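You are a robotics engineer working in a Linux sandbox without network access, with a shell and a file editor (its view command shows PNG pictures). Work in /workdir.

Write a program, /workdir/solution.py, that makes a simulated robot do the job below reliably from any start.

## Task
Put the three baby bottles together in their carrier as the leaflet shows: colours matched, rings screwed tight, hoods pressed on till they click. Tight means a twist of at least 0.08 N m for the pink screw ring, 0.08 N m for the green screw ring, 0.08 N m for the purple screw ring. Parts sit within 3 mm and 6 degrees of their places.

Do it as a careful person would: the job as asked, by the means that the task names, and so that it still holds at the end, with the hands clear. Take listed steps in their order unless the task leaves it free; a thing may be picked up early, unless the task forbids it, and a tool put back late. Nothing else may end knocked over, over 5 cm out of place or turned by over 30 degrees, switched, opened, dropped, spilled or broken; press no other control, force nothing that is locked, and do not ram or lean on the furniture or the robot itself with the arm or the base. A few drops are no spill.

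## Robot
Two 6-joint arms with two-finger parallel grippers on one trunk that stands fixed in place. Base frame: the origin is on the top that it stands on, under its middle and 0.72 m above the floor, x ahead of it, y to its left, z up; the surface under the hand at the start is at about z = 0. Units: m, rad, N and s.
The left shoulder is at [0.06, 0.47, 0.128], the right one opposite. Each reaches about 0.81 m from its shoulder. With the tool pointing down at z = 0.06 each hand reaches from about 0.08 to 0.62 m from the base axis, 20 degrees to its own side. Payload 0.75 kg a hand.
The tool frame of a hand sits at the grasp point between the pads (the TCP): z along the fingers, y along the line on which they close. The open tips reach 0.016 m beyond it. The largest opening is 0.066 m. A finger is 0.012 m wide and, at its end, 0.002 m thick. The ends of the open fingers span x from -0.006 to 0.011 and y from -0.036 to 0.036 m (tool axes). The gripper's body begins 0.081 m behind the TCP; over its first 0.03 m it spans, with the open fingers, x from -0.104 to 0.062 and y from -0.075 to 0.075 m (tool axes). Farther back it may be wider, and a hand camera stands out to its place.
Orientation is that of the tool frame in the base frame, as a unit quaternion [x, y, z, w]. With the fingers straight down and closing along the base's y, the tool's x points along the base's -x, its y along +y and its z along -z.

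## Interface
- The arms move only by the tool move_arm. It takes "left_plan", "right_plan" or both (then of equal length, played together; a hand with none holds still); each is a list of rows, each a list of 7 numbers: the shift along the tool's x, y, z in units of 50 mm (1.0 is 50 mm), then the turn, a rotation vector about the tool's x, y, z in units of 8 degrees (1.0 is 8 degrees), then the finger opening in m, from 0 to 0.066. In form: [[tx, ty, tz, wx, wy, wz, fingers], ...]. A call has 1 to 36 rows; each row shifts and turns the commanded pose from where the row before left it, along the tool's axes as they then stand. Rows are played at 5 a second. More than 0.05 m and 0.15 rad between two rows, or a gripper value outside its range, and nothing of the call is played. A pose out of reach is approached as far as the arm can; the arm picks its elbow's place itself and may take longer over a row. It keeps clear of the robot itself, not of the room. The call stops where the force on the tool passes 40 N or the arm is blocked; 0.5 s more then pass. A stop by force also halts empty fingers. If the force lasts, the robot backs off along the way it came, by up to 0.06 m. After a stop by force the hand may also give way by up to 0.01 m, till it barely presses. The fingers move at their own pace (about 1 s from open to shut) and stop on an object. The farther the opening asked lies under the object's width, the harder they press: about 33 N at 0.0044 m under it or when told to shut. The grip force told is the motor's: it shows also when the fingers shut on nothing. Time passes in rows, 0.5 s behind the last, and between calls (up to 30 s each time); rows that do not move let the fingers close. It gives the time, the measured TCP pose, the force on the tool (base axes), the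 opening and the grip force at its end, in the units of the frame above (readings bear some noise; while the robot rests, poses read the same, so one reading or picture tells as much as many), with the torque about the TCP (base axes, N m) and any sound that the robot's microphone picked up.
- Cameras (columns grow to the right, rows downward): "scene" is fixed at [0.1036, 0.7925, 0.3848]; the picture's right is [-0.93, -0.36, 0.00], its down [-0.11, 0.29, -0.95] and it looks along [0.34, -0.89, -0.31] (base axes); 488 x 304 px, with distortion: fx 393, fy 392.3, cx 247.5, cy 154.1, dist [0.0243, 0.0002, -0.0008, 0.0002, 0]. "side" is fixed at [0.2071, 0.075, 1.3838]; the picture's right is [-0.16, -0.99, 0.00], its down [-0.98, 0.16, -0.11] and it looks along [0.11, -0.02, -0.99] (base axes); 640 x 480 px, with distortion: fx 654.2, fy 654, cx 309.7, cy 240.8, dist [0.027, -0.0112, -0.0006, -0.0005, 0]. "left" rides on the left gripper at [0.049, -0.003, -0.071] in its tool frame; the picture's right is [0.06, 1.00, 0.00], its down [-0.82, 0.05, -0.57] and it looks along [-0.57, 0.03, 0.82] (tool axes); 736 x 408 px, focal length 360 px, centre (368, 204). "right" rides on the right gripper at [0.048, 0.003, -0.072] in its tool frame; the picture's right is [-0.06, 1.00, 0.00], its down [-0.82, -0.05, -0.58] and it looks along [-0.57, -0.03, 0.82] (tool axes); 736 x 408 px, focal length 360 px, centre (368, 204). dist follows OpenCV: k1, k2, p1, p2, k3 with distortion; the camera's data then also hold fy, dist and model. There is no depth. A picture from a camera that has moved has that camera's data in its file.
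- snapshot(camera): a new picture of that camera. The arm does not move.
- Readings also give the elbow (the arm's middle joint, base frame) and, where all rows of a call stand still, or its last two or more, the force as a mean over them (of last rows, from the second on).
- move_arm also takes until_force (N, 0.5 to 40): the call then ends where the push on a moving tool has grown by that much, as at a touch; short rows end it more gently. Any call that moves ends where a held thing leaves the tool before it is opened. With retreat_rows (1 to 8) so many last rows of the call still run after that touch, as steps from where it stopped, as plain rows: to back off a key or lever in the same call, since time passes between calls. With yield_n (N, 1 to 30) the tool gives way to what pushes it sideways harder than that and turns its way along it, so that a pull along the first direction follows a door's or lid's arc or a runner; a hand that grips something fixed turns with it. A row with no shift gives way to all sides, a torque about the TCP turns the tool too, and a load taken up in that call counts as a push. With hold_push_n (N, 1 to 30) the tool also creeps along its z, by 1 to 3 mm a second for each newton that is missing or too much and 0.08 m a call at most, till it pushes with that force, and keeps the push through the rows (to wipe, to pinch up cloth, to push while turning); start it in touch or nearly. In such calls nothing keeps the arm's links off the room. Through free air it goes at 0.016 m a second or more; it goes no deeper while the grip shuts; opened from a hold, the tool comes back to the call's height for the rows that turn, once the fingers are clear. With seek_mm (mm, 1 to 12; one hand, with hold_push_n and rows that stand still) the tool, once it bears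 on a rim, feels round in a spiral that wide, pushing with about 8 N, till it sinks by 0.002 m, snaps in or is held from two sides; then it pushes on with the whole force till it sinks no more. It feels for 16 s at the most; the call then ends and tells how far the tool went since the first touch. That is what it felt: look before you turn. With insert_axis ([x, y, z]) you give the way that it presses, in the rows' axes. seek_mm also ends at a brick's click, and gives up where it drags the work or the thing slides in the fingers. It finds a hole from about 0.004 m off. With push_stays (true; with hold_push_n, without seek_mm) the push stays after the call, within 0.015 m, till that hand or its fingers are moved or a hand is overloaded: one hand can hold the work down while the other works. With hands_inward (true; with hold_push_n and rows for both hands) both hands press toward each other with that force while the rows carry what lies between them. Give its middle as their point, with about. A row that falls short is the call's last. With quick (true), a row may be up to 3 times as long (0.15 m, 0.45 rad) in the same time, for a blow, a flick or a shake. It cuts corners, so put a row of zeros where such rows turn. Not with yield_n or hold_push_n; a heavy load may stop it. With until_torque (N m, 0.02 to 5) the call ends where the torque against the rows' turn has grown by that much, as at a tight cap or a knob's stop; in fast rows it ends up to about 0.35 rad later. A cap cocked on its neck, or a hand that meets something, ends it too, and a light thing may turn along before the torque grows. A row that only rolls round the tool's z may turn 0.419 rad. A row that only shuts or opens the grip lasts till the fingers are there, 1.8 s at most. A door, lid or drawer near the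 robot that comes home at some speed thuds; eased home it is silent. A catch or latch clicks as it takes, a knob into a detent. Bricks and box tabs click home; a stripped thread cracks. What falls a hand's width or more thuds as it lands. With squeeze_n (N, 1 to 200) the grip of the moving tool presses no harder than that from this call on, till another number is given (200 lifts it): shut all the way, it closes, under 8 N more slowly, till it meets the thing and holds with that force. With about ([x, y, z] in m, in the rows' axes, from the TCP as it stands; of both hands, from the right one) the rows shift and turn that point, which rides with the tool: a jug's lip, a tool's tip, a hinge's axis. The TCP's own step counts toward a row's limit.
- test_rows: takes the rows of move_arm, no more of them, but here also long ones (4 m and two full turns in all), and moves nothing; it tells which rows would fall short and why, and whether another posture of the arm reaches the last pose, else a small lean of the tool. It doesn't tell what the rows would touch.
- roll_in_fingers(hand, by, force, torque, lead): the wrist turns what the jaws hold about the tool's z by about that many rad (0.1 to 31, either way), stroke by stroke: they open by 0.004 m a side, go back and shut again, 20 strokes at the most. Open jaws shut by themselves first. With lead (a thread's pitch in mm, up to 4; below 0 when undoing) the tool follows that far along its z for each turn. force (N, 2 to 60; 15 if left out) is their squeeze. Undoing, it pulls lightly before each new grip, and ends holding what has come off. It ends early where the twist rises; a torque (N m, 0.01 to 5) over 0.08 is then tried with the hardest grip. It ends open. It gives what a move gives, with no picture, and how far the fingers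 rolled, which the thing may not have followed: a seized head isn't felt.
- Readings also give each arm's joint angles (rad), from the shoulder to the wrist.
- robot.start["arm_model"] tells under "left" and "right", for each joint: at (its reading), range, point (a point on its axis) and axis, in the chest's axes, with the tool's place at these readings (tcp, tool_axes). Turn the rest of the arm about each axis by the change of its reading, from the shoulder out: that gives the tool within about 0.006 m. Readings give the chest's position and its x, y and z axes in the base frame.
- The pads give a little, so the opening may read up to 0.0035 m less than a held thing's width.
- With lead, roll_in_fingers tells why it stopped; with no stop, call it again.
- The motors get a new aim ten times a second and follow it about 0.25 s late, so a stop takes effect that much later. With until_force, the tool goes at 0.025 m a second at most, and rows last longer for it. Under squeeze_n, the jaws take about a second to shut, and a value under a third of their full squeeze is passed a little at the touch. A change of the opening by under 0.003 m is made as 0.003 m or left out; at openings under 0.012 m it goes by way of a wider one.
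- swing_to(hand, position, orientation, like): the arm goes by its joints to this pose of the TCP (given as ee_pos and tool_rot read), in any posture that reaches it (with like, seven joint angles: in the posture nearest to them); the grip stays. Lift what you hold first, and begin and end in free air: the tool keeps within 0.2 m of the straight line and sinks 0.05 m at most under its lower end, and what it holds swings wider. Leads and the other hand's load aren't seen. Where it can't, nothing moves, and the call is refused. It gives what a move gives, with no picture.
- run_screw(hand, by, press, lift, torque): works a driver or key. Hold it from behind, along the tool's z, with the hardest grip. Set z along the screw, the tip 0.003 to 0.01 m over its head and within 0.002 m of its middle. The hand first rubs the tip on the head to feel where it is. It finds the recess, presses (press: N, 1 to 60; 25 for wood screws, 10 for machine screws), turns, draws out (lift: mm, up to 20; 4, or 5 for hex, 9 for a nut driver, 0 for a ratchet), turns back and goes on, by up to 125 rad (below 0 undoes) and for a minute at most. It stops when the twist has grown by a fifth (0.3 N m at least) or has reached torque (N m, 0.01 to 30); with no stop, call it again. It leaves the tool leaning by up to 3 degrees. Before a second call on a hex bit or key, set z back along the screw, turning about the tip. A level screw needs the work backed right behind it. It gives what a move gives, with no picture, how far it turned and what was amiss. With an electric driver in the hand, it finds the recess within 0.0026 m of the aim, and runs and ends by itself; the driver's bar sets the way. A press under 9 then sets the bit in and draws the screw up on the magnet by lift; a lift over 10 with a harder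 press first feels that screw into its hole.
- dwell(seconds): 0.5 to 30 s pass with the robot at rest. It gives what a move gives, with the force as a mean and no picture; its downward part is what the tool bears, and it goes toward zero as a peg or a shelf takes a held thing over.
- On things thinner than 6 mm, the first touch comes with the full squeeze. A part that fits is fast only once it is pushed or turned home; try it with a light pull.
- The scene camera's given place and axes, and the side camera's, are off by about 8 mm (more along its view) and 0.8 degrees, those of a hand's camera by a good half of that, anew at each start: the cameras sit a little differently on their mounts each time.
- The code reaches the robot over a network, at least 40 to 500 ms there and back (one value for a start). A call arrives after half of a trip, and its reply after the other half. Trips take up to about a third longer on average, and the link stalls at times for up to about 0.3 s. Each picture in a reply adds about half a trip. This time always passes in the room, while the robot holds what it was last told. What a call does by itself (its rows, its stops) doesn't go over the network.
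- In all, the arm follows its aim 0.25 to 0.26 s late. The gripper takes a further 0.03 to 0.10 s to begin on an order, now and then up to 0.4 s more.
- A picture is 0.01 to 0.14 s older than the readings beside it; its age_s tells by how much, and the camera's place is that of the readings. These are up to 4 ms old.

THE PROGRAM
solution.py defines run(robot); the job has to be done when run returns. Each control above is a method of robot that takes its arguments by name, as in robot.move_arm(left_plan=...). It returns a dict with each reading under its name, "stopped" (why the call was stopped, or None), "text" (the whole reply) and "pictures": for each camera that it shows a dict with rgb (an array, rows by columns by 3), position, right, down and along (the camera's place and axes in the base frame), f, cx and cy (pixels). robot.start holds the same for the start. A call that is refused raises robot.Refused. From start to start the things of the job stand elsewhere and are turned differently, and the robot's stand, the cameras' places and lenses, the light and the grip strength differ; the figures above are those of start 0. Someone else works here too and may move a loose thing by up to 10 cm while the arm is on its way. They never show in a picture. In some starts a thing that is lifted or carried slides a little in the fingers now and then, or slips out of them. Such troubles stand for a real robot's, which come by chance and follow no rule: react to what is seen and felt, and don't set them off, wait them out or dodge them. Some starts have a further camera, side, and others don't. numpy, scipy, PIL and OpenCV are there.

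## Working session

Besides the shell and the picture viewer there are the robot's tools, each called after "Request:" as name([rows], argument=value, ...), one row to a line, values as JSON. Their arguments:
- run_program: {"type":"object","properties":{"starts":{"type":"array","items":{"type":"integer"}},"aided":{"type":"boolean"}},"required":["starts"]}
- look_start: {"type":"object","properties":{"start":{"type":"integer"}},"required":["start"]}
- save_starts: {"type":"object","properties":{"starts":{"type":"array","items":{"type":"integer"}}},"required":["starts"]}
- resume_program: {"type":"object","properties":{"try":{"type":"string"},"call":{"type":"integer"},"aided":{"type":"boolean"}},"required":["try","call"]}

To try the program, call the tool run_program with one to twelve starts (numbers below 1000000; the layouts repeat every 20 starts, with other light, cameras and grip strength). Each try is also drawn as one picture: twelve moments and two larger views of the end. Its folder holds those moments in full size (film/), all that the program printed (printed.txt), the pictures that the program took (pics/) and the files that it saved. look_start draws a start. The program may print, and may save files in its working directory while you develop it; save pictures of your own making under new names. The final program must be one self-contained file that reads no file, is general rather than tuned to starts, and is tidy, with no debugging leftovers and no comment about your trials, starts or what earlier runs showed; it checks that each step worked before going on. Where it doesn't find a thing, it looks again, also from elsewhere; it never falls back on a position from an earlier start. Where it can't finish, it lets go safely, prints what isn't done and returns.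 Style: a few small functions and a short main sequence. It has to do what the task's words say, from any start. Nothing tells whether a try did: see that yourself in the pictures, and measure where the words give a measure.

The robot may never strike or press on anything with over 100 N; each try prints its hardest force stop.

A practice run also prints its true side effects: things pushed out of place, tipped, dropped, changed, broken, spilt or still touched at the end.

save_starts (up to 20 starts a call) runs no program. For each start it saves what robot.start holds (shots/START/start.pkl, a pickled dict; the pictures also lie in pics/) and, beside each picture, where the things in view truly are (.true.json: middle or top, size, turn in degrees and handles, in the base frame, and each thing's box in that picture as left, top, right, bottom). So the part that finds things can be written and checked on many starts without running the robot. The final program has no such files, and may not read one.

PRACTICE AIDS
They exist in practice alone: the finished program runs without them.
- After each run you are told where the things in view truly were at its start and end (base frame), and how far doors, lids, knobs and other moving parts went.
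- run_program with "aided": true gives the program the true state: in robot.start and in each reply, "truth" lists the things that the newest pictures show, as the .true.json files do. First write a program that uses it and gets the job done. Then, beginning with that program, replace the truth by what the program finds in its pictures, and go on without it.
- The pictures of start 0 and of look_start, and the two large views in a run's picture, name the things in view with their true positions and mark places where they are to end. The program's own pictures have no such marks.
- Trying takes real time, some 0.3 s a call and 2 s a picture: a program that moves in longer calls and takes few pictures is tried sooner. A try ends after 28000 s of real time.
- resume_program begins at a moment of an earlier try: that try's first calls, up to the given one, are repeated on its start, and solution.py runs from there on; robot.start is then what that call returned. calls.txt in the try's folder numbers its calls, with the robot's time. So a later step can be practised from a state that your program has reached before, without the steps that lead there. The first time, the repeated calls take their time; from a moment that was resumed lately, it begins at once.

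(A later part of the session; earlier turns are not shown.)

```bash
cd /workdir/w; cat src/30_arm.py src/40_calib.py
```

```text
# ---------------------------------------------------------------- arms

UPPER_ARM, FOREARM, HAND = np.array([0.05955, 0, 0.3]), 0.3, 0.1997
FINGERS_DOWN = np.diag([-1.0, 1, -1])
JOINT_LOW = np.array([-3.0, -1.75, 0.27, -2.2, 0.2, -2.95])
JOINT_HIGH = np.array([3.0, 1.19, 2.95, 2.2, 2.15, 2.95])
STIFFNESS = np.array([43, 265, 227, 78, 37, 10.4])
WRIST, ELBOW_AND_WRIST, SHOULDER_AND_WRIST = [3, 4], [2, 3, 4], [1, 3, 4]
# Calibration: joint offsets (6), shift (3) and tilt (2) of the arm's foot, shift (3) and turn (3) of its camera.
CALIBRATION_SPREAD = np.r_[0.015, 0.01, 0.01, 0.04, 0.04, 0.03, 0.006, 0.006, 0.003, 0.006, 0.006, [0.006] * 3, [0.01] * 3]


def picture_axes(picture):
    return Rotation.from_matrix(np.column_stack([picture["right"], picture["down"], picture["along"]])).as_matrix()


class Arm:
    """One arm: its kinematics, what its readings mean in truth, and its motion against joint friction."""

    def __init__(self, robot, side):
        self.robot, self.side = robot, side
        self.mirror = np.array([-1, 1, 1, -1, 1, -1]) if side == "left" else np.ones(6)
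        self.shoulder = np.add(robot.start["chest position"], robot.start["arm_model"][side]["point"][1])
        self.calibration = np.zeros(len(CALIBRATION_SPREAD))
        self.lags = np.array([[-6.5, -33, -14, -2, -4, -3], [5, -8, -3, 1, 0, 3]]) / 1000
        self.grip, self.held, self.snaps = WIDE_OPEN, None, 0
        self.read(robot.start)
        self.aim, self.force = self.joints.copy(), 0
        self.sent = None
        picture = robot.start["pictures"][side]
        model = self.nominal(np.delete(robot.start["arm_model"][side]["at"], 2) * self.mirror)
        self.given_mount = model.inverse() @ Pose(np.array(picture["position"]), picture_axes(picture))

    def nominal(self, q):
        R = spin(2, q[0]) @ spin(1, q[1])
        p = self.shoulder + R @ UPPER_ARM
        R = R @ spin(1, q[2] - np.pi / 2)
        p = p + R[:, 0] * FOREARM
        R = R @ spin(0, q[3]) @ spin(1, q[4]) @ spin(0, q[5]) @ spin(1, np.pi / 2)
        return Pose(p + R[:, 2] * HAND, R)

    def foot(self, calibration):
        tilt = turn([*calibration[9:11], 0])
        return Pose(self.shoulder + calibration[6:9] - tilt @ self.shoulder, tilt)

    def tool_at(self, q, calibration=None):
        """Where the tool truly is at these joint readings."""
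        calibration = self.calibration if calibration is None else calibration
        return self.foot(calibration) @ self.nominal(q + calibration[:6])

    def mount(self, calibration=None):
        return self.given_mount.twisted((self.calibration if calibration is None else calibration)[11:])

    @property
    def tool(self):
        return self.tool_at(self.joints)

    def solve(self, tool):
        """The joint readings that truly put the tool there, or None where that is out of reach."""
        pose = self.foot(self.calibration).inverse() @ tool
        wrist, upper = pose.p - HAND * pose.axis - self.shoulder, np.linalg.norm(UPPER_ARM)
        cosine = (wrist @ wrist - upper ** 2 - FOREARM ** 2) / (2 * upper * FOREARM)
        if abs(cosine) >= 1:
            return None
        bend, kink = np.arccos(cosine), np.arctan2(UPPER_ARM[0], UPPER_ARM[2])
        waist = np.arctan2(wrist[1], wrist[0])
        lift = np.arctan2(np.hypot(*wrist[:2]), wrist[2]) - np.arctan2(FOREARM * np.sin(bend), upper + FOREARM * cosine) - kink
        rest = (spin(2, waist) @ spin(1, lift + bend + kink - np.pi / 2)).T @ pose.R @ spin(1, -np.pi / 2)
        wrist_angles = np.arctan2(rest[1, 0], -rest[2, 0]), np.arccos(np.clip(rest[0, 0], -1, 1)), np.arctan2(rest[0, 1], rest[0, 2])
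        q = np.r_[waist, lift, bend + kink, wrist_angles] - self.calibration[:6]
        return q if np.all((q > JOINT_LOW) & (q < JOINT_HIGH)) else None

    def attitude(self, point, tilt=0, roll=0, lean=0):
        """Fingers down over point, then tilted away from the shoulder, leant sideways and rolled (degrees)."""
        heading = np.arctan2(*(point - self.shoulder)[1::-1])
        tilt, roll, lean = np.radians([tilt, roll, lean])
        return spin(2, heading) @ spin(1, -tilt) @ spin(0, lean) @ FINGERS_DOWN @ spin(2, roll)

    def jacobian(self, q):
        here = self.nominal(q)
        return np.column_stack([here.twist_to(self.nominal(q + 1e-5 * step)) / 1e-5 for step in np.eye(6)])

    def read(self, reply):
        """Take in a reply; the rounded joint angles are sharpened with the finer position reading."""
        self.reply = reply
        self.snaps += any(line.startswith("heard") and ("snap" in line or "click" in line) for line in reply.get("text", "").splitlines())
        q = np.delete(reply[f"{self.side}_joint angles"], 2) * self.mirror
        jacobian = self.jacobian(q)[:3]
        gap = reply[f"{self.side}_ee_pos"] - self.nominal(q).p
        self.joints = q + jacobian.T @ np.linalg.solve(jacobian @ jacobian.T + 0.01 * np.eye(3), gap)
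        self.opening = reply[f"{self.side}_opening"]

    def look(self):
        picture = self.robot.snapshot(camera=self.side)["pictures"][self.side]
        here, jacobian = self.nominal(self.joints), self.jacobian(self.joints)
        gap = here.twist_to(Pose(here.p, picture_axes(picture) @ self.given_mount.R.T))
        joints = self.joints + jacobian.T @ np.linalg.solve(jacobian @ jacobian.T + 0.01 * np.eye(6), gap)
        return View(picture, self, joints, self.opening)

    def span(self, a, b):
        """The size of the move between two joint poses, with turns counted as lengths."""
        twist = self.nominal(a).twist_to(self.nominal(b))
        return max(np.linalg.norm(twist[:3]), np.linalg.norm(twist[3:]) / 3.5, abs(b - a).max() / 4)

    def lag_scale(self, q):
        """The shoulder's sag and friction grow with the arm's reach."""
        pose = self.nominal(q)
        return np.r_[1, 0.2 + 1.6 * np.linalg.norm((pose.p - HAND * pose.axis / 2 - self.shoulder)[:2]), 1, 1, 1, 1]

    def led(self, q, way):
        """The aim that brings the joints to q, each coming from below (1), from above (-1) or resting (0)."""
        return q + (self.lags.mean(0) + way * (self.lags[1] - self.lags[0]) / 2) * self.lag_scale(q)

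    def take_aim(self):
        """Give the arm an absolute aim where it stands, so that relative rows have a known start."""
        self.aim, self.sent, self.force = self.led(self.joints, 0), self.led(self.joints, 0), 0
        pose, like = self.nominal(self.aim), np.insert(self.aim * self.mirror, 2, 0)
        self.read(self.robot.swing_to(hand=self.side, position=pose.p.tolist(), like=like.tolist(),
                                      orientation=Rotation.from_matrix(pose.R).as_quat().tolist()))

    def play(self, aims, force=None, **options):
        """Command these joint aims, one a row, while the downward push changes evenly to force."""
        if self.sent is None:
            self.take_aim()
        forces = np.linspace(self.force, self.force if force is None else force, len(aims) + 1)
        sent = [self.sent] + [q - push * self.jacobian(q)[2] / STIFFNESS if push else q for q, push in zip(aims, forces[1:])]
        poses = [self.nominal(self.sent)]
        for a, b in zip(sent, sent[1:]):
            count = int(self.span(a, b) / 0.04) + 1
            poses += [self.nominal(a + (b - a) * (k + 1) / count) for k in range(count)]
        steps = [a.inverse() @ b for a, b in zip(poses, poses[1:])]
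        rows = [[*map(float, np.r_[step.p / 0.05, np.degrees(rotvec(step.R)) / 8, self.grip])] for step in steps]
        self.aim, self.sent, self.force = np.array(aims[-1]), np.array(sent[-1]), forces[-1]
        for first in range(0, len(rows), 36):
            self.read(self.robot.move_arm(**{f"{self.side}_plan": rows[first:first + 36]}, **options))
            if self.reply["stopped"] or "out of reach" in self.reply["text"]:
                self.aim, self.sent, self.force = self.joints.copy(), None, 0
                break
        if self.reply["stopped"]:
            raise Trouble(f"the {self.side} arm was stopped: {self.reply['stopped']}")

    def follow(self, path, pace=0.03, force=0):
        """Run through joint waypoints, about pace metres a row, leading each joint by its known lag."""
        if self.sent is None:
            self.take_aim()
        goals = []
        for a, b in zip([self.joints, *path], path):
            rows = int(self.span(a, b) / pace) + 1
            goals += [a + (b - a) * (k + 1) / rows for k in range(rows)]
        aims, turned, way = [], self.joints, np.zeros(6)
        for goal in goals:
            moved = abs(goal - turned) > 0.0015
            way, turned = np.where(moved, np.sign(goal - turned), way), np.where(moved, goal, turned)
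            aims.append(self.led(goal, way))
        self.play(aims + aims[-1:], force)
        return way

    def glide(self, path, pace=0.03):
        """Follow a path through free air, and learn the joints' lags from where it ends."""
        way = self.follow(path, pace)
        if self.sent is not None and self.joints[2] > 0.55:
            surprise = np.clip((path[-1] - self.joints) / self.lag_scale(self.joints), -0.008, 0.008)
            self.lags += 0.3 * surprise * [way < 0, way > 0]

    def line(self, tool, step=0.012):
        """Joint waypoints of a straight move of the tool."""
        here = self.tool
        twist = here.twist_to(tool)
        count = int(max(np.linalg.norm(twist[:3]), np.linalg.norm(twist[3:]) / 5) / step) + 1
        path = [self.solve(here.twisted(twist * (k + 1) / count)) for k in range(count)]
        if path[-1] is None:
            raise Trouble(f"the {self.side} hand cannot reach {np.round(tool.p, 3)}")
        return [q for q in path if q is not None]

    def withdraw(self, offset):
        """Shift the tool by offset, or as far that way as it can reach."""
        path = list(itertools.takewhile(lambda q: q is not None, (self.solve(self.tool.shifted(offset * k / 5)) for k in range(6))))
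        if path:
            self.follow(path, 0.012)

    def nudge(self, local, point, movers=ELBOW_AND_WRIST, rows=2):
        """Move a point that rides with the tool by some millimetres with these joints alone, while friction holds the others."""
        tool, jacobian, step = self.tool, self.jacobian(self.joints), np.zeros(6)
        jacobian = (jacobian[:3] + np.cross(jacobian[3:].T, tool.R @ local).T)[:, movers]
        step[movers] = np.linalg.lstsq(jacobian, point - tool.apply(local), rcond=0.1)[0]
        aim = self.led(self.joints + step, np.where(step, np.clip(step / 0.002, -1, 1), [0, -0.3, 0, 0, 0, 0]))
        self.play([self.aim + (aim - self.aim) * (k + 1) / rows for k in range(rows)])

    def trim(self, local, point, sideways=0.0008, upward=0.0012):
        """Nudge until the point that rides with the tool is there, within these tolerances."""
        for _ in range(8):
            gap = point - self.tool.apply(local)
            if abs(gap[2]) < upward and np.hypot(*gap[:2]) < sideways:
                break
            self.nudge(local, point, WRIST if abs(gap[2]) < upward else ELBOW_AND_WRIST)

    def bear(self, force, rows=4):
        """Bear down with about this force where the tool stands, and yield to what holds it sideways."""
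        aim = self.led(self.joints, np.array([0, 0.5, 0.5, 0, 0, 0]))
        self.play([self.aim + (aim - self.aim) * (k + 1) / rows for k in range(rows)], force)

    def set_grip(self, opening, squeeze=200):
        """Open or shut the fingers, and wait until they are there or have stopped."""
        self.grip, before = opening, np.inf
        self.play([self.aim], squeeze_n=squeeze)
        while abs(self.opening - before) > 0.0005 and abs(self.opening - opening) > 0.002:
            before = self.opening
            self.wait(0.5)

    def wait(self, seconds):
        self.read(self.robot.dwell(seconds=seconds))

    @property
    def twist(self):
        """The torque that the last joint exerts about the tool's axis, its own friction included."""
        return -self.tool.axis @ self.reply[f"{self.side}_wrist_torque"]

# ---------------------------------------------------------------- calibration and survey

# Looks at the carrier: distance (m), then tilt, roll and lean of the tool (degrees).
CALIBRATION_LOOKS = [(0.36, 0, -60, 0), (0.27, 25, -80, 15), (0.22, 20, -30, -18), (0.3, 42, 0, 0), (0.2, 10, 10, 15),
                     (0.33, 20, 40, 25), (0.25, 15, 80, -10), (0.34, -5, 30, -22), (0.26, -5, -20, 5)]


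def viewpoint(arm, point, distance, tilt=0, roll=0, lean=0, off_axis=16):
    """Joints that put point in the picture's middle column, off_axis degrees from the line of the fingers."""
    sight = np.array([-np.sin(np.radians(off_axis)), 0, np.cos(np.radians(off_axis))])
    for extra in (0, 5, -8, 10, -16, 15, 20, 25, 30, 35, 40):
        R = arm.attitude(point, tilt + extra, roll, lean)
        q = arm.solve(Pose(point - R @ (sight * distance + arm.mount().p), R))
        if q is not None:
            return q
    return None


def carrier_sockets(place):
    """The sockets of a carrier at (x, y, heading)."""
    along = np.array([-np.sin(place[2]), np.cos(place[2]), 0])
    return [Thing("socket", colour, upright(np.r_[place[:2], SOCKET_FLOOR] + along * SOCKET_PITCH * k))
            for colour, k in zip(COLOURS, (1, 0, -1))]


def rim_map(view, colour, places):
    """For a socket at each place: the share of its rim in view that has its colour, less that of its surroundings."""
    angles = np.linspace(0, 2 * np.pi, 12, endpoint=False)
    circle = np.column_stack([np.cos(angles), np.sin(angles), 0 * angles])
    rims = view.project(places[:, None] + 0.028 * circle + UP * 0.026)
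    around = view.project(places[:, None] + 0.047 * circle + UP * 0.018)
    seen = view.lookup(view.free, rims)
    tint = view.tint(colour)
    return (seen * view.lookup(tint, rims)).sum(1) / 255 / (seen.sum(1) + 3) - view.lookup(tint, around).mean(1) / 255


def find_carrier(view):
    """Where one picture shows three sockets in a row: (score, (x, y, heading))."""
    step = 0.004
    x, y = np.meshgrid(np.arange(0.1, 0.62, step), np.arange(-0.45, 0.45, step), indexing="ij")
    places = np.column_stack([x.ravel(), y.ravel(), np.full(x.size, SOCKET_FLOOR)])
    pink, green, purple = (cv2.dilate(rim_map(view, colour, places).reshape(x.shape), np.ones((3, 3))) for colour in COLOURS)
    best = (-1, None)
    for heading in np.radians(np.arange(0, 360, 4)):
        shift = np.round(np.array([-np.sin(heading), np.cos(heading)]) * SOCKET_PITCH / step).astype(int)
        maps = np.array([np.roll(pink, -shift, (0, 1)), green, np.roll(purple, shift, (0, 1))])
        scores = cv2.GaussianBlur((maps.mean(0) + maps.min(0)) / 2, (0, 0), 1)
        if scores.max() > best[0]:
            best = (scores.max(), np.array([*places[scores.argmax(), :2], heading]))
    return best


def finger_edges(views):
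    """The fingers' edges in the tool frame, paired with those in the pictures' common foreground."""
    view = views[0]
    backdrop = np.log(np.percentile([v.image.mean(2) for v in views], 80, axis=0) + 5).astype(np.float32)
    pieces = [(k, t) for k, count in ((0, 20), (2, 8), (3, 30)) for t in np.linspace(0.1, 0.9, count)]
    local, ahead = (np.array([outline[k] + (outline[k + 1] - outline[k]) * (t + lead)
                              for outline in (finger_outline(view.opening, side) for side in (1, -1)) for k, t in pieces])
                    for lead in (0, 0.01))
    first = view.camera
    for window in (45, 30, 15, 6, 3, 2):
        points = view.tool.apply(local)
        pixels = view.project(points)
        normals = unit(view.project(view.tool.apply(ahead)) - pixels)[:, ::-1] * [1, -1] * -np.sign(local[:, 1:2])
        offsets = np.arange(-window - 2, window + 2.1, 0.5)
        profile = scan(backdrop, pixels, normals, offsets)
        shift, height = strongest(np.maximum(profile[:, 2:] - profile[:, :-2], 0), offsets[1:-1], window)
        pixels = pixels + normals * shift[:, None]
        keep = (height > 0.08) & np.all((pixels > 3) & (pixels < view.size - 4), 1)
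        for scale in (window, window / 2, window / 4):
            slopes = -view.slopes(points[keep], normals[keep])
            jacobian = np.hstack([slopes, np.cross(points[keep] - view.camera.p, slopes)])
            errors = misfit(view, points[keep], pixels[keep], normals[keep])
            view.camera = view.camera.twisted(robust_step(errors, jacobian, scale, first.twist_to(view.camera), CALIBRATION_SPREAD[11:]))
    view.arm.calibration[11:] = view.arm.given_mount.twist_to(view.tool.inverse() @ view.camera)
    for other in views:
        other.relocate()
    return view, local[keep], pixels[keep], normals[keep]


def socket_edges(view, place):
    """The sockets' edges in the carrier's frame, paired with those in one picture; None if they are not seen."""
    sockets = carrier_sockets(place)
    x, y = np.meshgrid(*[np.arange(-0.07, 0.071, 0.003)] * 2)
    shifts = np.column_stack([x.ravel(), y.ravel(), 0 * x.ravel()])
    shift = shifts[np.argmax(sum(rim_map(view, s.colour, s.pose.p + shifts) for s in sockets))]
    for socket in sockets:
        socket.pose = socket.pose.shifted(shift)
    fit([view], sockets, (), (0.015, 0.015, 0.015, 0.1, 0.1, 0.1), 16, 2)
    if sorted(agreement([view], socket, sockets) for socket in sockets)[1] < 0.5:
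        return None
    carrier = sockets[1].pose @ Pose(np.zeros(3), spin(2, place[2]))
    points, pixels, normals = (np.vstack(part) for part in list(zip(*[find_edges(view, s, sockets) for s in sockets])))
    return view, carrier.inverse().apply(points), pixels, normals


def calibrate(arms, place, on_sockets, on_fingers):
    """Adjust both arms' calibrations and the carrier's place so that all paired edges agree."""
    size = len(CALIBRATION_SPREAD)
    spread = np.r_[CALIBRATION_SPREAD, CALIBRATION_SPREAD, 1, 1, 1]
    state = np.r_[arms[0].calibration, arms[1].calibration, place]

    def seen_from_camera(view, on_hand, state):
        calibration = state[arms.index(view.arm) * size:][:size]
        if on_hand:
            return view.arm.mount(calibration).inverse()
        carrier = Pose(np.r_[state[-3:-1], SOCKET_FLOOR], spin(2, state[-1]))
        return (view.arm.tool_at(view.joints, calibration) @ view.arm.mount(calibration)).inverse() @ carrier

    def errors_at(state, match, on_hand):
        view, local, pixels, normals = match
        points = seen_from_camera(view, on_hand, state).apply(local)
        return ((points[:, :2] / points[:, 2:] * view.focal + view.centre - pixels) * normals).sum(1)

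    matches = [(match, False) for match in on_sockets] + [(match, True) for match in on_fingers]
    for scale in (20, 6, 2, 1, 0.5, 0.5):
        errors = np.concatenate([errors_at(state, *match) for match in matches])
        jacobian = np.column_stack([np.concatenate([errors_at(state + 1e-6 * step, *match) for match in matches]) - errors
                                    for step in np.eye(len(state))]) / 1e-6
        state = state + robust_step(errors, jacobian, scale, np.r_[state[:-3], 0, 0, 0], spread)
    arms[0].calibration, arms[1].calibration = state[:size], state[size:2 * size]
    return state[-3:], np.median(abs(errors))
```

```bash
cd /workdir/w; cat src/50_plan.py src/60_skills.py; cat rec.py
```

```text
# ---------------------------------------------------------------- the bench and room to move

@dataclass
class Handling:
    """How one kind of part is gripped and put in."""
    grip_height: float  # of the fingertips, over the part's foot
    squeeze: float
    seat: float  # of the part's foot, over the socket's floor
    mouth: float  # how far over its seat the part may first meet an edge
    inside: float  # how far over its seat it has passed every edge
    rest: float  # how far over its seat it rests until it is screwed or pressed home
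    push: float


HANDLING = {
    "bottle": Handling(0.066, 20, 0, 0.028, 0.024, 0, 8),
    "valve": Handling(0.0175, 20, 0.0928, 0.0113, 0.0075, 0, 8),
    "teat": Handling(0.008, 5, 0.107, 0.011, 0.007, 0, 2),
    "ring": Handling(0.0065, 30, 0.0938, 0.0166, 0.008, 0.0045, 5),
    "hood": Handling(0.012, 15, 0.11, 0.0065, 0, 0.0017, 0),
}
OWN_COLOURS = {"valve": "blue", "teat": "amber"}
RELAY_COST = 2.5
FINGERTIP = np.array([0.0026, 0, 0.0157])
TILTS = (0, 6, 12, 18, 24, 30, -8, -16)
HEADINGS = np.radians(np.arange(0, 360, 15))


def hand_points(opening):
    """Sample points on the fingers, the gripper's body and its camera, in the tool frame."""
    fingers = [(x, side * (opening / 2 + y), FINGERTIP[2] - back)
               for back in np.arange(0, 0.1, 0.011) for x in np.linspace(-0.004 - 0.33 * back, 0.009 + 0.18 * back, 3)
               for y in (0.1 * back, 0.003 + 0.44 * back) for side in (1, -1)]
    body = itertools.product(np.linspace(-0.104, 0.062, 8), np.linspace(-0.075, 0.075, 7), (-0.081, -0.125))
    camera = itertools.product((0.035, 0.07), (-0.022, 0, 0.022), (-0.058,))
    return np.array([*fingers, *body, *camera])


def hull_points(shape):
    angles = np.linspace(0, 2 * np.pi, 10, endpoint=False)
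    return np.array([(shape.radius * np.cos(a), shape.radius * np.sin(a), h) for a in angles for h in np.linspace(0, shape.height, 3)])


def cylinder_gap(points, radius, height):
    side, top = np.hypot(points[..., 0], points[..., 1]) - radius, points[..., 2] - height
    return np.hypot(np.maximum(side, 0), np.maximum(top, 0)) + np.minimum(np.maximum(side, top), 0)


def grip_at(height, tilt, tip=FINGERTIP):
    """The tool's pose in a part's frame with its tip on the part's axis, tilted by so many degrees."""
    R = spin(1, -np.radians(tilt)) @ FINGERS_DOWN
    return Pose(UP * height - R @ tip, R)


def grip_on(kind, tilt):
    return grip_at(HANDLING[kind].grip_height, tilt)


def headed(pose, heading):
    """The same place and axis, turned about that axis."""
    return Pose(pose.p, swing(UP, pose.axis) @ spin(2, heading))


def backed(tool, distance, aside=0.0):
    return tool.shifted(tool.R @ [aside, 0, -distance])


def drawn_back(tool, thing):
    """The tool, drawn back along its fingers until they are clear of thing."""
    height = thing.from_base(tool.apply(FINGERTIP))[2]
    return backed(tool, thing.shape.height - height + 0.014)


class Bench:
    """Both arms and all that is known about the things before them."""

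    def __init__(self, robot):
        self.robot = robot
        self.arms = [Arm(robot, side) for side in ("left", "right")]
        self.carrier = None
        self.stacks = {}
        self.loose = []
        self.floor = MAT_TOP + SHAPES["bottle"].height
        self.busy = None
        self.clicked = set()

    @property
    def things(self):
        return self.loose + [thing for stack in self.stacks.values() for thing in stack]

    def others(self, thing):
        return [other for other in self.things if other is not thing]

    def clearance(self, tools, local, ignore=()):
        """For each tool pose, the gap between these points and all things, the leaflet and the robot's feet."""
        points = np.array([tool.apply(local) for tool in tools])
        gaps = [cylinder_gap(points, 0.05, 1)]
        gaps += [cylinder_gap(points - arm.shoulder * [1, 1, 0], *size) for arm in self.arms for size in ((0.11, 0.03), (0.08, 0.18))]
        if self.carrier is not None:
            gaps.append((self.carrier[0] + 0.19 - points[..., 0]) * np.cos(0.5) + points[..., 2] * np.sin(0.5))
        near = np.array([tool.p for tool in tools])
        for thing in self.things:
            if thing not in ignore and np.linalg.norm(near - thing.middle, axis=1).min() < 0.28:
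                gaps.append(cylinder_gap(thing.pose.inverse().apply(points), thing.shape.radius, thing.shape.height))
        return np.min(gaps, axis=(0, 2))

    def headroom(self, arm, path):
        """For joint poses in free air, the gap between the hand with its load and everything else."""
        local = hand_points(arm.opening)
        if arm.held:
            local = np.vstack([local, arm.held.hold.apply(hull_points(arm.held.shape))])
        tools = [arm.tool_at(q) for q in path]
        return np.minimum(self.clearance(tools, local), [tool.apply(local)[:, 2].min() - self.floor for tool in tools])

    def route(self, arm, goal):
        """Joint waypoints to goal: straight if there is room, else with the shoulder raised and the waist turned as far as needed."""
        start, lifts = arm.joints, (0, 0.06, 0.14, 0.25, 0.4, 0.6)
        ends, end_gaps = np.array([arm.tool_at(q).p for q in (start, goal)]), self.headroom(arm, [start, goal])
        best = (-np.inf, None)
        for sway, (first, last) in itertools.product((0, 0.15, -0.15), sorted(itertools.product(lifts, repeat=2), key=sum)):
            corners = [start, start + [sway, -first, 0, 0, 0, 0], goal + [sway, -last, 0, 0, 0, 0], goal]
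            path = [a + (b - a) * t for a, b in zip(corners, corners[1:])
                    for t in np.linspace(0, 1, 2 + int(abs(b - a)[:5].max() / 0.04 + abs(b - a)[5] / 0.2))]
            from_ends = np.linalg.norm(np.array([arm.tool_at(q).p for q in path])[:, None] - ends, axis=2)
            spare = (self.headroom(arm, path) - np.minimum((end_gaps + 0.25 * from_ends).min(1), 0.03)).min()
            if spare > best[0]:
                best = (spare, [q for q, lift in zip(corners[1:3], (first, last)) if lift or sway for _ in range(2)] + [goal])
            if spare > -0.002:
                break
        if best[0] < -0.015:
            raise Trouble(f"the {arm.side} hand has no free way to {np.round(ends[1], 3)}")
        return best[1]

    def park(self, arm):
        point = arm.shoulder + [0.2, 0, 0.16]
        arm.glide(self.route(arm, arm.solve(Pose(point, arm.attitude(point)))), 0.035)

    def travel(self, arm, goal):
        """Move one arm through free air, with the other one out of its way."""
        if goal is None:
            raise Trouble(f"the {arm.side} hand cannot get there")
        if self.busy is not arm:
            self.park(self.arms[arm is self.arms[0]])
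            self.busy = arm
        arm.glide(self.route(arm, goal), 0.025 if arm.held else 0.035)

    def grip_cost(self, arm, thing, tool, rise):
        """How awkward it is to grip or leave thing with this tool pose and carry it rise upward; inf if impossible."""
        tools = [tool, tool.shifted(UP * rise), drawn_back(tool, thing)]
        joints = [arm.solve(each) for each in tools]
        if any(q is None or q[2] < 0.42 or q[4] < 0.35 or abs(q[5]) > 2.7 for q in joints):
            return np.inf
        local = hand_points(WIDE_OPEN)
        gap, over_floor = self.clearance(tools, local, [thing, *self.stack_under(thing)]).min(), tool.apply(local)[:, 2].min()
        if gap < 0.004 or over_floor < 0.003:
            return np.inf
        stretch = max(0.7 - min(q[2] for q in joints), 0)
        return 100 * max(0.02 - gap, 0) + 100 * max(0.01 - over_floor, 0) + 3 * stretch + 0.15 * abs(joints[0][5]) + 0.3 * abs(joints[0][3])

    def stack_under(self, thing):
        return [part for stack in self.stacks.values() for part in stack
                if np.linalg.norm((stack[0].pose.p - thing.pose.p)[:2]) < 0.02]

    def best_heading(self, arm, thing, hold, rise):
        """The cheapest turn of thing about its axis when the tool holds it like this: (cost, tool pose)."""
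        tools = [headed(thing.pose, heading) @ hold for heading in HEADINGS]
        return min(((self.grip_cost(arm, thing, tool, rise), tool) for tool in tools), key=lambda option: option[0])

    def rise_over(self, thing):
        """How far over its place thing is carried, to pass over what it is put onto."""
        tops = [part.point(part.shape.height)[2] for part in self.stack_under(thing) if part is not thing]
        return max([thing.pose.p[2] + 0.015, *tops]) + 0.012 - thing.pose.p[2]

    def best_carry(self, thing, place, arms):
        """The cheapest way for one arm to take thing to place: (cost, arm, tilt)."""
        goal, options = replace(thing, pose=place), [(np.inf, None, 0)]
        for arm, tilt in itertools.product(arms, TILTS):
            cost = (tilt / 18) ** 2
            for end in (goal, thing):
                if cost < min(option[0] for option in options):
                    cost += self.best_heading(arm, end, grip_on(thing.kind, tilt), self.rise_over(end))[0]
            options.append((cost, arm, tilt))
        return min(options, key=lambda option: option[0])

    def free_places(self, thing):
        """Places on the mat before the carrier with room for thing, roomiest first."""
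        places = [np.array([self.carrier[0] - ahead, y, MAT_TOP]) for ahead in (0.09, 0.115, 0.14) for y in np.arange(-0.12, 0.121, 0.02)]
        room = [min(np.linalg.norm((place - other.middle)[:2]) - other.shape.radius for other in self.others(thing)) for place in places]
        order = np.argsort([abs(place[1]) * 0.3 - min(gap, 0.09) for place, gap in zip(places, room)])
        return [upright(places[k]) for k in order if room[k] > thing.shape.radius + 0.012]

    def next_carry(self, thing, place):
        """Arm, tilt and place of the next carry: straight to place, or to where the other arm can take over."""
        cost, arm, tilt = self.best_carry(thing, place, self.arms)
        best = (cost, arm, tilt, place)
        if cost > RELAY_COST:
            home, taker = thing.pose, min(self.arms, key=lambda arm: np.linalg.norm(arm.shoulder - place.p))
            for relay in self.free_places(thing)[:6]:
                cost, arm, tilt = self.best_carry(thing, relay, self.arms)
                thing.pose = relay
                cost += RELAY_COST + self.best_carry(thing, place, [taker])[0]
                thing.pose = home
                best = min(best, (cost, arm, tilt, relay), key=lambda option: option[0])
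        if best[0] == np.inf:
            raise Trouble(f"no hand can take the {thing.name} to its place")
        return best

    def seat(self, kind, colour):
        return upright(self.stacks[colour][0].pose.p + UP * HANDLING[kind].seat)

    def next_on(self, colour):
        """The part that this socket takes next, as it rests there before it is made fast; None if all are in."""
        for kind, handling in HANDLING.items():
            if colour in self.lacking(kind):
                return Thing(kind, OWN_COLOURS.get(kind, colour), self.seat(kind, colour).shifted(UP * handling.rest))
        return None

    def lacking(self, kind):
        """The colours of the sockets that have no part of this kind yet."""
        return [colour for colour in COLOURS if all(part.kind != kind for part in self.stacks.get(colour, []))]

    def next_part(self, kind):
        """The loose part to fit next and its socket's colour, from the easiest pairing of parts and sockets."""
        colours, parts = self.lacking(kind), [thing for thing in self.loose if thing.kind == kind]
        costs = {(part, colour): min(self.best_carry(part, self.seat(kind, colour), self.arms)[0], 2 * RELAY_COST)
                 for part in parts for colour in colours if part.colour == colour or part.colour not in COLOURS}
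        if not costs:
            raise Trouble(f"no {kind} for the {colours[0]} socket is to be seen")
        for (part, colour) in costs:
            costs[part, colour] -= 3 * RELAY_COST * (self.stacks[colour][0] in self.stack_under(part))
        pairings = [[pair for pair in zip(parts, order) if pair in costs] for order in itertools.permutations(colours)]
        return min(min(pairings, key=lambda pairs: (-len(pairs), sum(map(costs.get, pairs)))), key=costs.get)

# ---------------------------------------------------------------- finding things

SURVEY_SPOTS = [(0.08, 0.25), (-0.03, 0.3), (-0.19, 0.27), (-0.19, 0.05)]  # ahead of the carrier and toward the arm


def look_from(bench, arm, point, *viewing):
    """A list with the picture of point from that viewpoint; empty if the arm cannot get there."""
    q = viewpoint(arm, point, *viewing)
    if q is None or bench.headroom(arm, [q])[0] < 0.005:
        return []
    bench.travel(arm, q)
    return [arm.look()]


def learn_arms(bench):
    """Find the carrier, and calibrate both arms on it. Returns the pictures taken."""
    for arm, aside in itertools.product(bench.arms, (0, 0.12, -0.12)):
        views = look_from(bench, arm, np.array([0.38, aside, 0.03]), 0.42, 20, 0, 0, 20)
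        score, place = find_carrier(views[0]) if views else (0, None)
        if score > 0.4:
            break
    else:
        raise Trouble("the carrier is not to be seen")
    bench.carrier = place
    around = []
    for arm in bench.arms:
        side = np.sign(arm.shoulder[1])
        for distance, tilt, roll, lean in CALIBRATION_LOOKS:
            views += look_from(bench, arm, np.r_[place[:2], 0.04], distance, tilt, roll * side, lean * side)
        around += look_around(bench, arm)
    on_fingers = [finger_edges([view for view in views + around if view.arm is arm]) for arm in bench.arms]
    for _ in range(2):
        on_sockets = [match for match in (socket_edges(view, place) for view in views) if match]
        place, residual = calibrate(bench.arms, place, on_sockets, on_fingers)
        for view in views + around:
            view.relocate()
    print("calibrated", len(views), len(on_sockets), residual, mm(place), [mm(a.calibration) for a in bench.arms])  # dbg
    if residual > 1 or min(sum(match[0].arm is arm for match in on_sockets) for arm in bench.arms) < 4:
        raise Trouble("the pictures of the carrier do not agree")
    bench.carrier = place
    bench.stacks = {socket.colour: [socket] for socket in carrier_sockets(place)}
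    return views + around


def look_around(bench, arm, roll=0):
    side = np.sign(arm.shoulder[1])
    return [view for ahead, aside in SURVEY_SPOTS
            for view in look_from(bench, arm, np.r_[bench.carrier[:2] + [ahead, side * aside], 0.02], 0.38, -12, roll, 0, 24)]


def on_stacks(bench, views):
    """Candidates for parts that lie on a stack without having been made fast: (agreement, thing)."""
    found = []
    for thing in filter(None, map(bench.next_on, COLOURS)):
        best = facing(views, thing)
        if best:
            fit(best, [thing], bench.things, (0.004, 0.004, 0.006, 0.15, 0.15, 0.01), 16, 8)
            found.append((agreement(best, thing, bench.things, 1.6), thing))
            print("on stack", thing.name, round(found[-1][0], 2), mm(thing.pose.p))  # dbg
    return found


def take_stock(bench, views):
    """List the loose parts anew from these pictures."""
    bench.loose = []
    wanted = [(kind, OWN_COLOURS.get(kind, colour)) for kind in HANDLING for colour in bench.lacking(kind)]
    candidates = [candidate for part in sorted(set(wanted)) for candidate in search(views, *part, wanted.count(part), bench.things)]
    for score, thing in sorted(candidates + on_stacks(bench, views), key=lambda candidate: -candidate[0]):
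        apart = all(np.linalg.norm(thing.middle - other.middle) > 0.03 for other in bench.loose)
        if score > 0.6 and apart and (thing.kind, thing.colour) in wanted:
            wanted.remove((thing.kind, thing.colour))
            bench.loose.append(thing)
            print("found", thing.name, round(score, 2), mm(thing.middle), deg(thing.pose.axis))  # dbg
    bench.floor = MAT_TOP
    print("missing", wanted)  # dbg
    keep("stock", bench, None, views)  # dbg


def look_again(bench, roll):
    """Survey the table and the stacks anew, keeping high enough to pass over whatever has moved."""
    views, bench.floor = [], MAT_TOP + SHAPES["bottle"].height
    for arm in sorted(bench.arms, key=lambda arm: arm is not bench.busy):
        views += look_around(bench, arm, roll) + look_from(bench, arm, np.r_[bench.carrier[:2], 0.02], 0.38, 0, roll, 0, 24)
        views += look_from(bench, arm, np.r_[bench.carrier[:2], 0.12], 0.24, 20, roll, -np.sign(arm.shoulder[1]) * 15)
    take_stock(bench, views)


def look_closely(bench, arm, tool):
    """A picture from this tool pose, as a list; empty if the hand does not fit there."""
    q = arm.solve(tool)
    if q is None or bench.headroom(arm, [q])[0] < 0.004:
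        return []
    bench.travel(arm, q)
    return [arm.look()]


def side_look(bench, arm, thing):
    """A slanting picture of thing from close by, as a list; empty if the hand finds no room for it."""
    for distance, tilt, roll in itertools.product((0.17, 0.21, 0.26), (16, 4), (0, 60, -60)):
        views = look_from(bench, arm, thing.middle, distance, tilt, roll, 0, 24)
        if views:
            return views
    return []


def locate(bench, thing, views):
    """Refit thing to the pictures, searching more widely if it does not agree well at first."""
    before, others, best = thing.pose, bench.others(thing), (0, thing.pose)
    for shift, tilt, restarts in ((0.006, 0.15, 8), (0.012, 0.4, 30)) if views else ():
        thing.pose = upright(before.p) if angle_between(before.axis, UP) < 0.12 else before
        fit(views, [thing], others, (shift, shift, shift * 0.7, tilt, tilt, 0.01), 16, restarts)
        best = max(best, (agreement(views, thing, others, 2), thing.pose), key=lambda result: result[0])
        if best[0] > 0.75:
            break
    thing.pose = best[1]
    print("  locate", thing.name, round(best[0], 2), mm(thing.pose.p), "moved", mm(thing.pose.p - before.p), deg(thing.pose.axis))  # dbg
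    keep("locate", bench, thing, views)  # dbg
    if best[0] < 0.6:
        thing.pose = before
        raise Trouble(f"the {thing.name} is not where it was")


def look_back_at(bench, arm, thing):
    """Draw the open fingers back from thing, and see where it is."""
    arm.glide(arm.line(drawn_back(arm.tool, thing)), 0.015)
    locate(bench, thing, [arm.look()] + side_look(bench, arm, thing))

import pickle as _pk, builtins as _b, time, re, traceback
np.set_printoptions(precision=2, suppress=True, linewidth=200)
_N=[0]
class _Rec:
    def __init__(s,robot):
        s._r=robot; s.Refused=robot.Refused; s.start=robot.start; s._f=open('rec.pkl','wb'); s._put('start',{},robot.start)
    def _put(s,name,kw,o):
        o=dict(o); o['pictures']={c:{k:v for k,v in p.items() if k!='rgb'} for c,p in o.get('pictures',{}).items()}
        _pk.dump((name,kw,o),s._f); s._f.flush()
        extra=[l for l in o.get('text','').split('\n') if not re.match(r'(time_s|left[_ ]|right[_ ]|chest)',l)]
        if name not in ('start','snapshot') and extra: print('   TEXT',name,' | '.join(extra)[:400])
    def __getattr__(s,name):
        fn=getattr(s._r,name)
        def call(**kw):
            o=fn(**kw); _N[0]+=1; s._put(name,kw,o); return o
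        return call
_LOGF=open('log.txt','w'); _STF=open('state.pkl','wb')
def print(*a,**k): _b.print(f'[{_N[0]}]',*a,file=_LOGF,flush=True,**k)
def mm(v): return (np.array(v)*1000).round(1)
def deg(a,b=UP): return round(float(np.degrees(angle_between(a,b))),1)
def tup(t): return (t.kind,t.colour,t.pose.p,t.pose.R,None if t.hold is None else (t.hold.p,t.hold.R),t.squash)
def keep(tag,bench,thing=None,views=()):
    _pk.dump(dict(tag=tag,call=_N[0],thing=thing and tup(thing),loose=[tup(t) for t in bench.loose],stacks={c:[tup(t) for t in s] for c,s in bench.stacks.items()},carrier=bench.carrier,
      arms=[dict(calibration=a.calibration,lags=a.lags,aim=a.aim,sent=a.sent,force=a.force,grip=a.grip,given=(a.given_mount.p,a.given_mount.R),shoulder=a.shoulder,held=a.held and tup(a.held)) for a in bench.arms],busy=bench.busy and bench.busy.side,views=[v.call for v in views]),_STF); _STF.flush()

def _loads(f):
    f=open(f,'rb'); out=[]
    while True:
        try: out.append(_pk.load(f))
        except EOFError: return out
def untup(t): return Thing(t[0],t[1],Pose(t[2],t[3]),None if t[4] is None else Pose(*t[4]),*t[5:])
def resumed(robot,run,call):
    """Bench as it was at a kept 'step' state; the record of the earlier calls is copied."""
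    R=_loads(f'/workdir/runs/{run}/rec.pkl')[:call+1]; st=[s for s in _loads(f'/workdir/runs/{run}/state.pkl') if s['call']==call and s['tag']=='step'][-1]
    rec=_Rec(robot); rec._f=open('rec.pkl','wb'); rec.start=R[0][2]
    for r in R: _pk.dump(r,rec._f)
    _N[0]=call; b=Bench(rec); b.carrier=st['carrier']; b.floor=MAT_TOP
    b.loose=[untup(t) for t in st['loose']]; b.stacks={c:[untup(t) for t in s] for c,s in st['stacks'].items()}
    last=next(r[2] for r in R[::-1] if r[0] not in ('snapshot','test_rows'))
    for a,d in zip(b.arms,st['arms']):
        a.calibration,a.lags,a.aim,a.grip=d['calibration'],d['lags'],d['aim'],d['grip']; a.sent=d.get('sent',d['aim']); a.force=d.get('force',0); a.read(last)
        a.held=d['held'] and untup(d['held'])
        if st['busy']==a.side: b.busy=a
    return b
```

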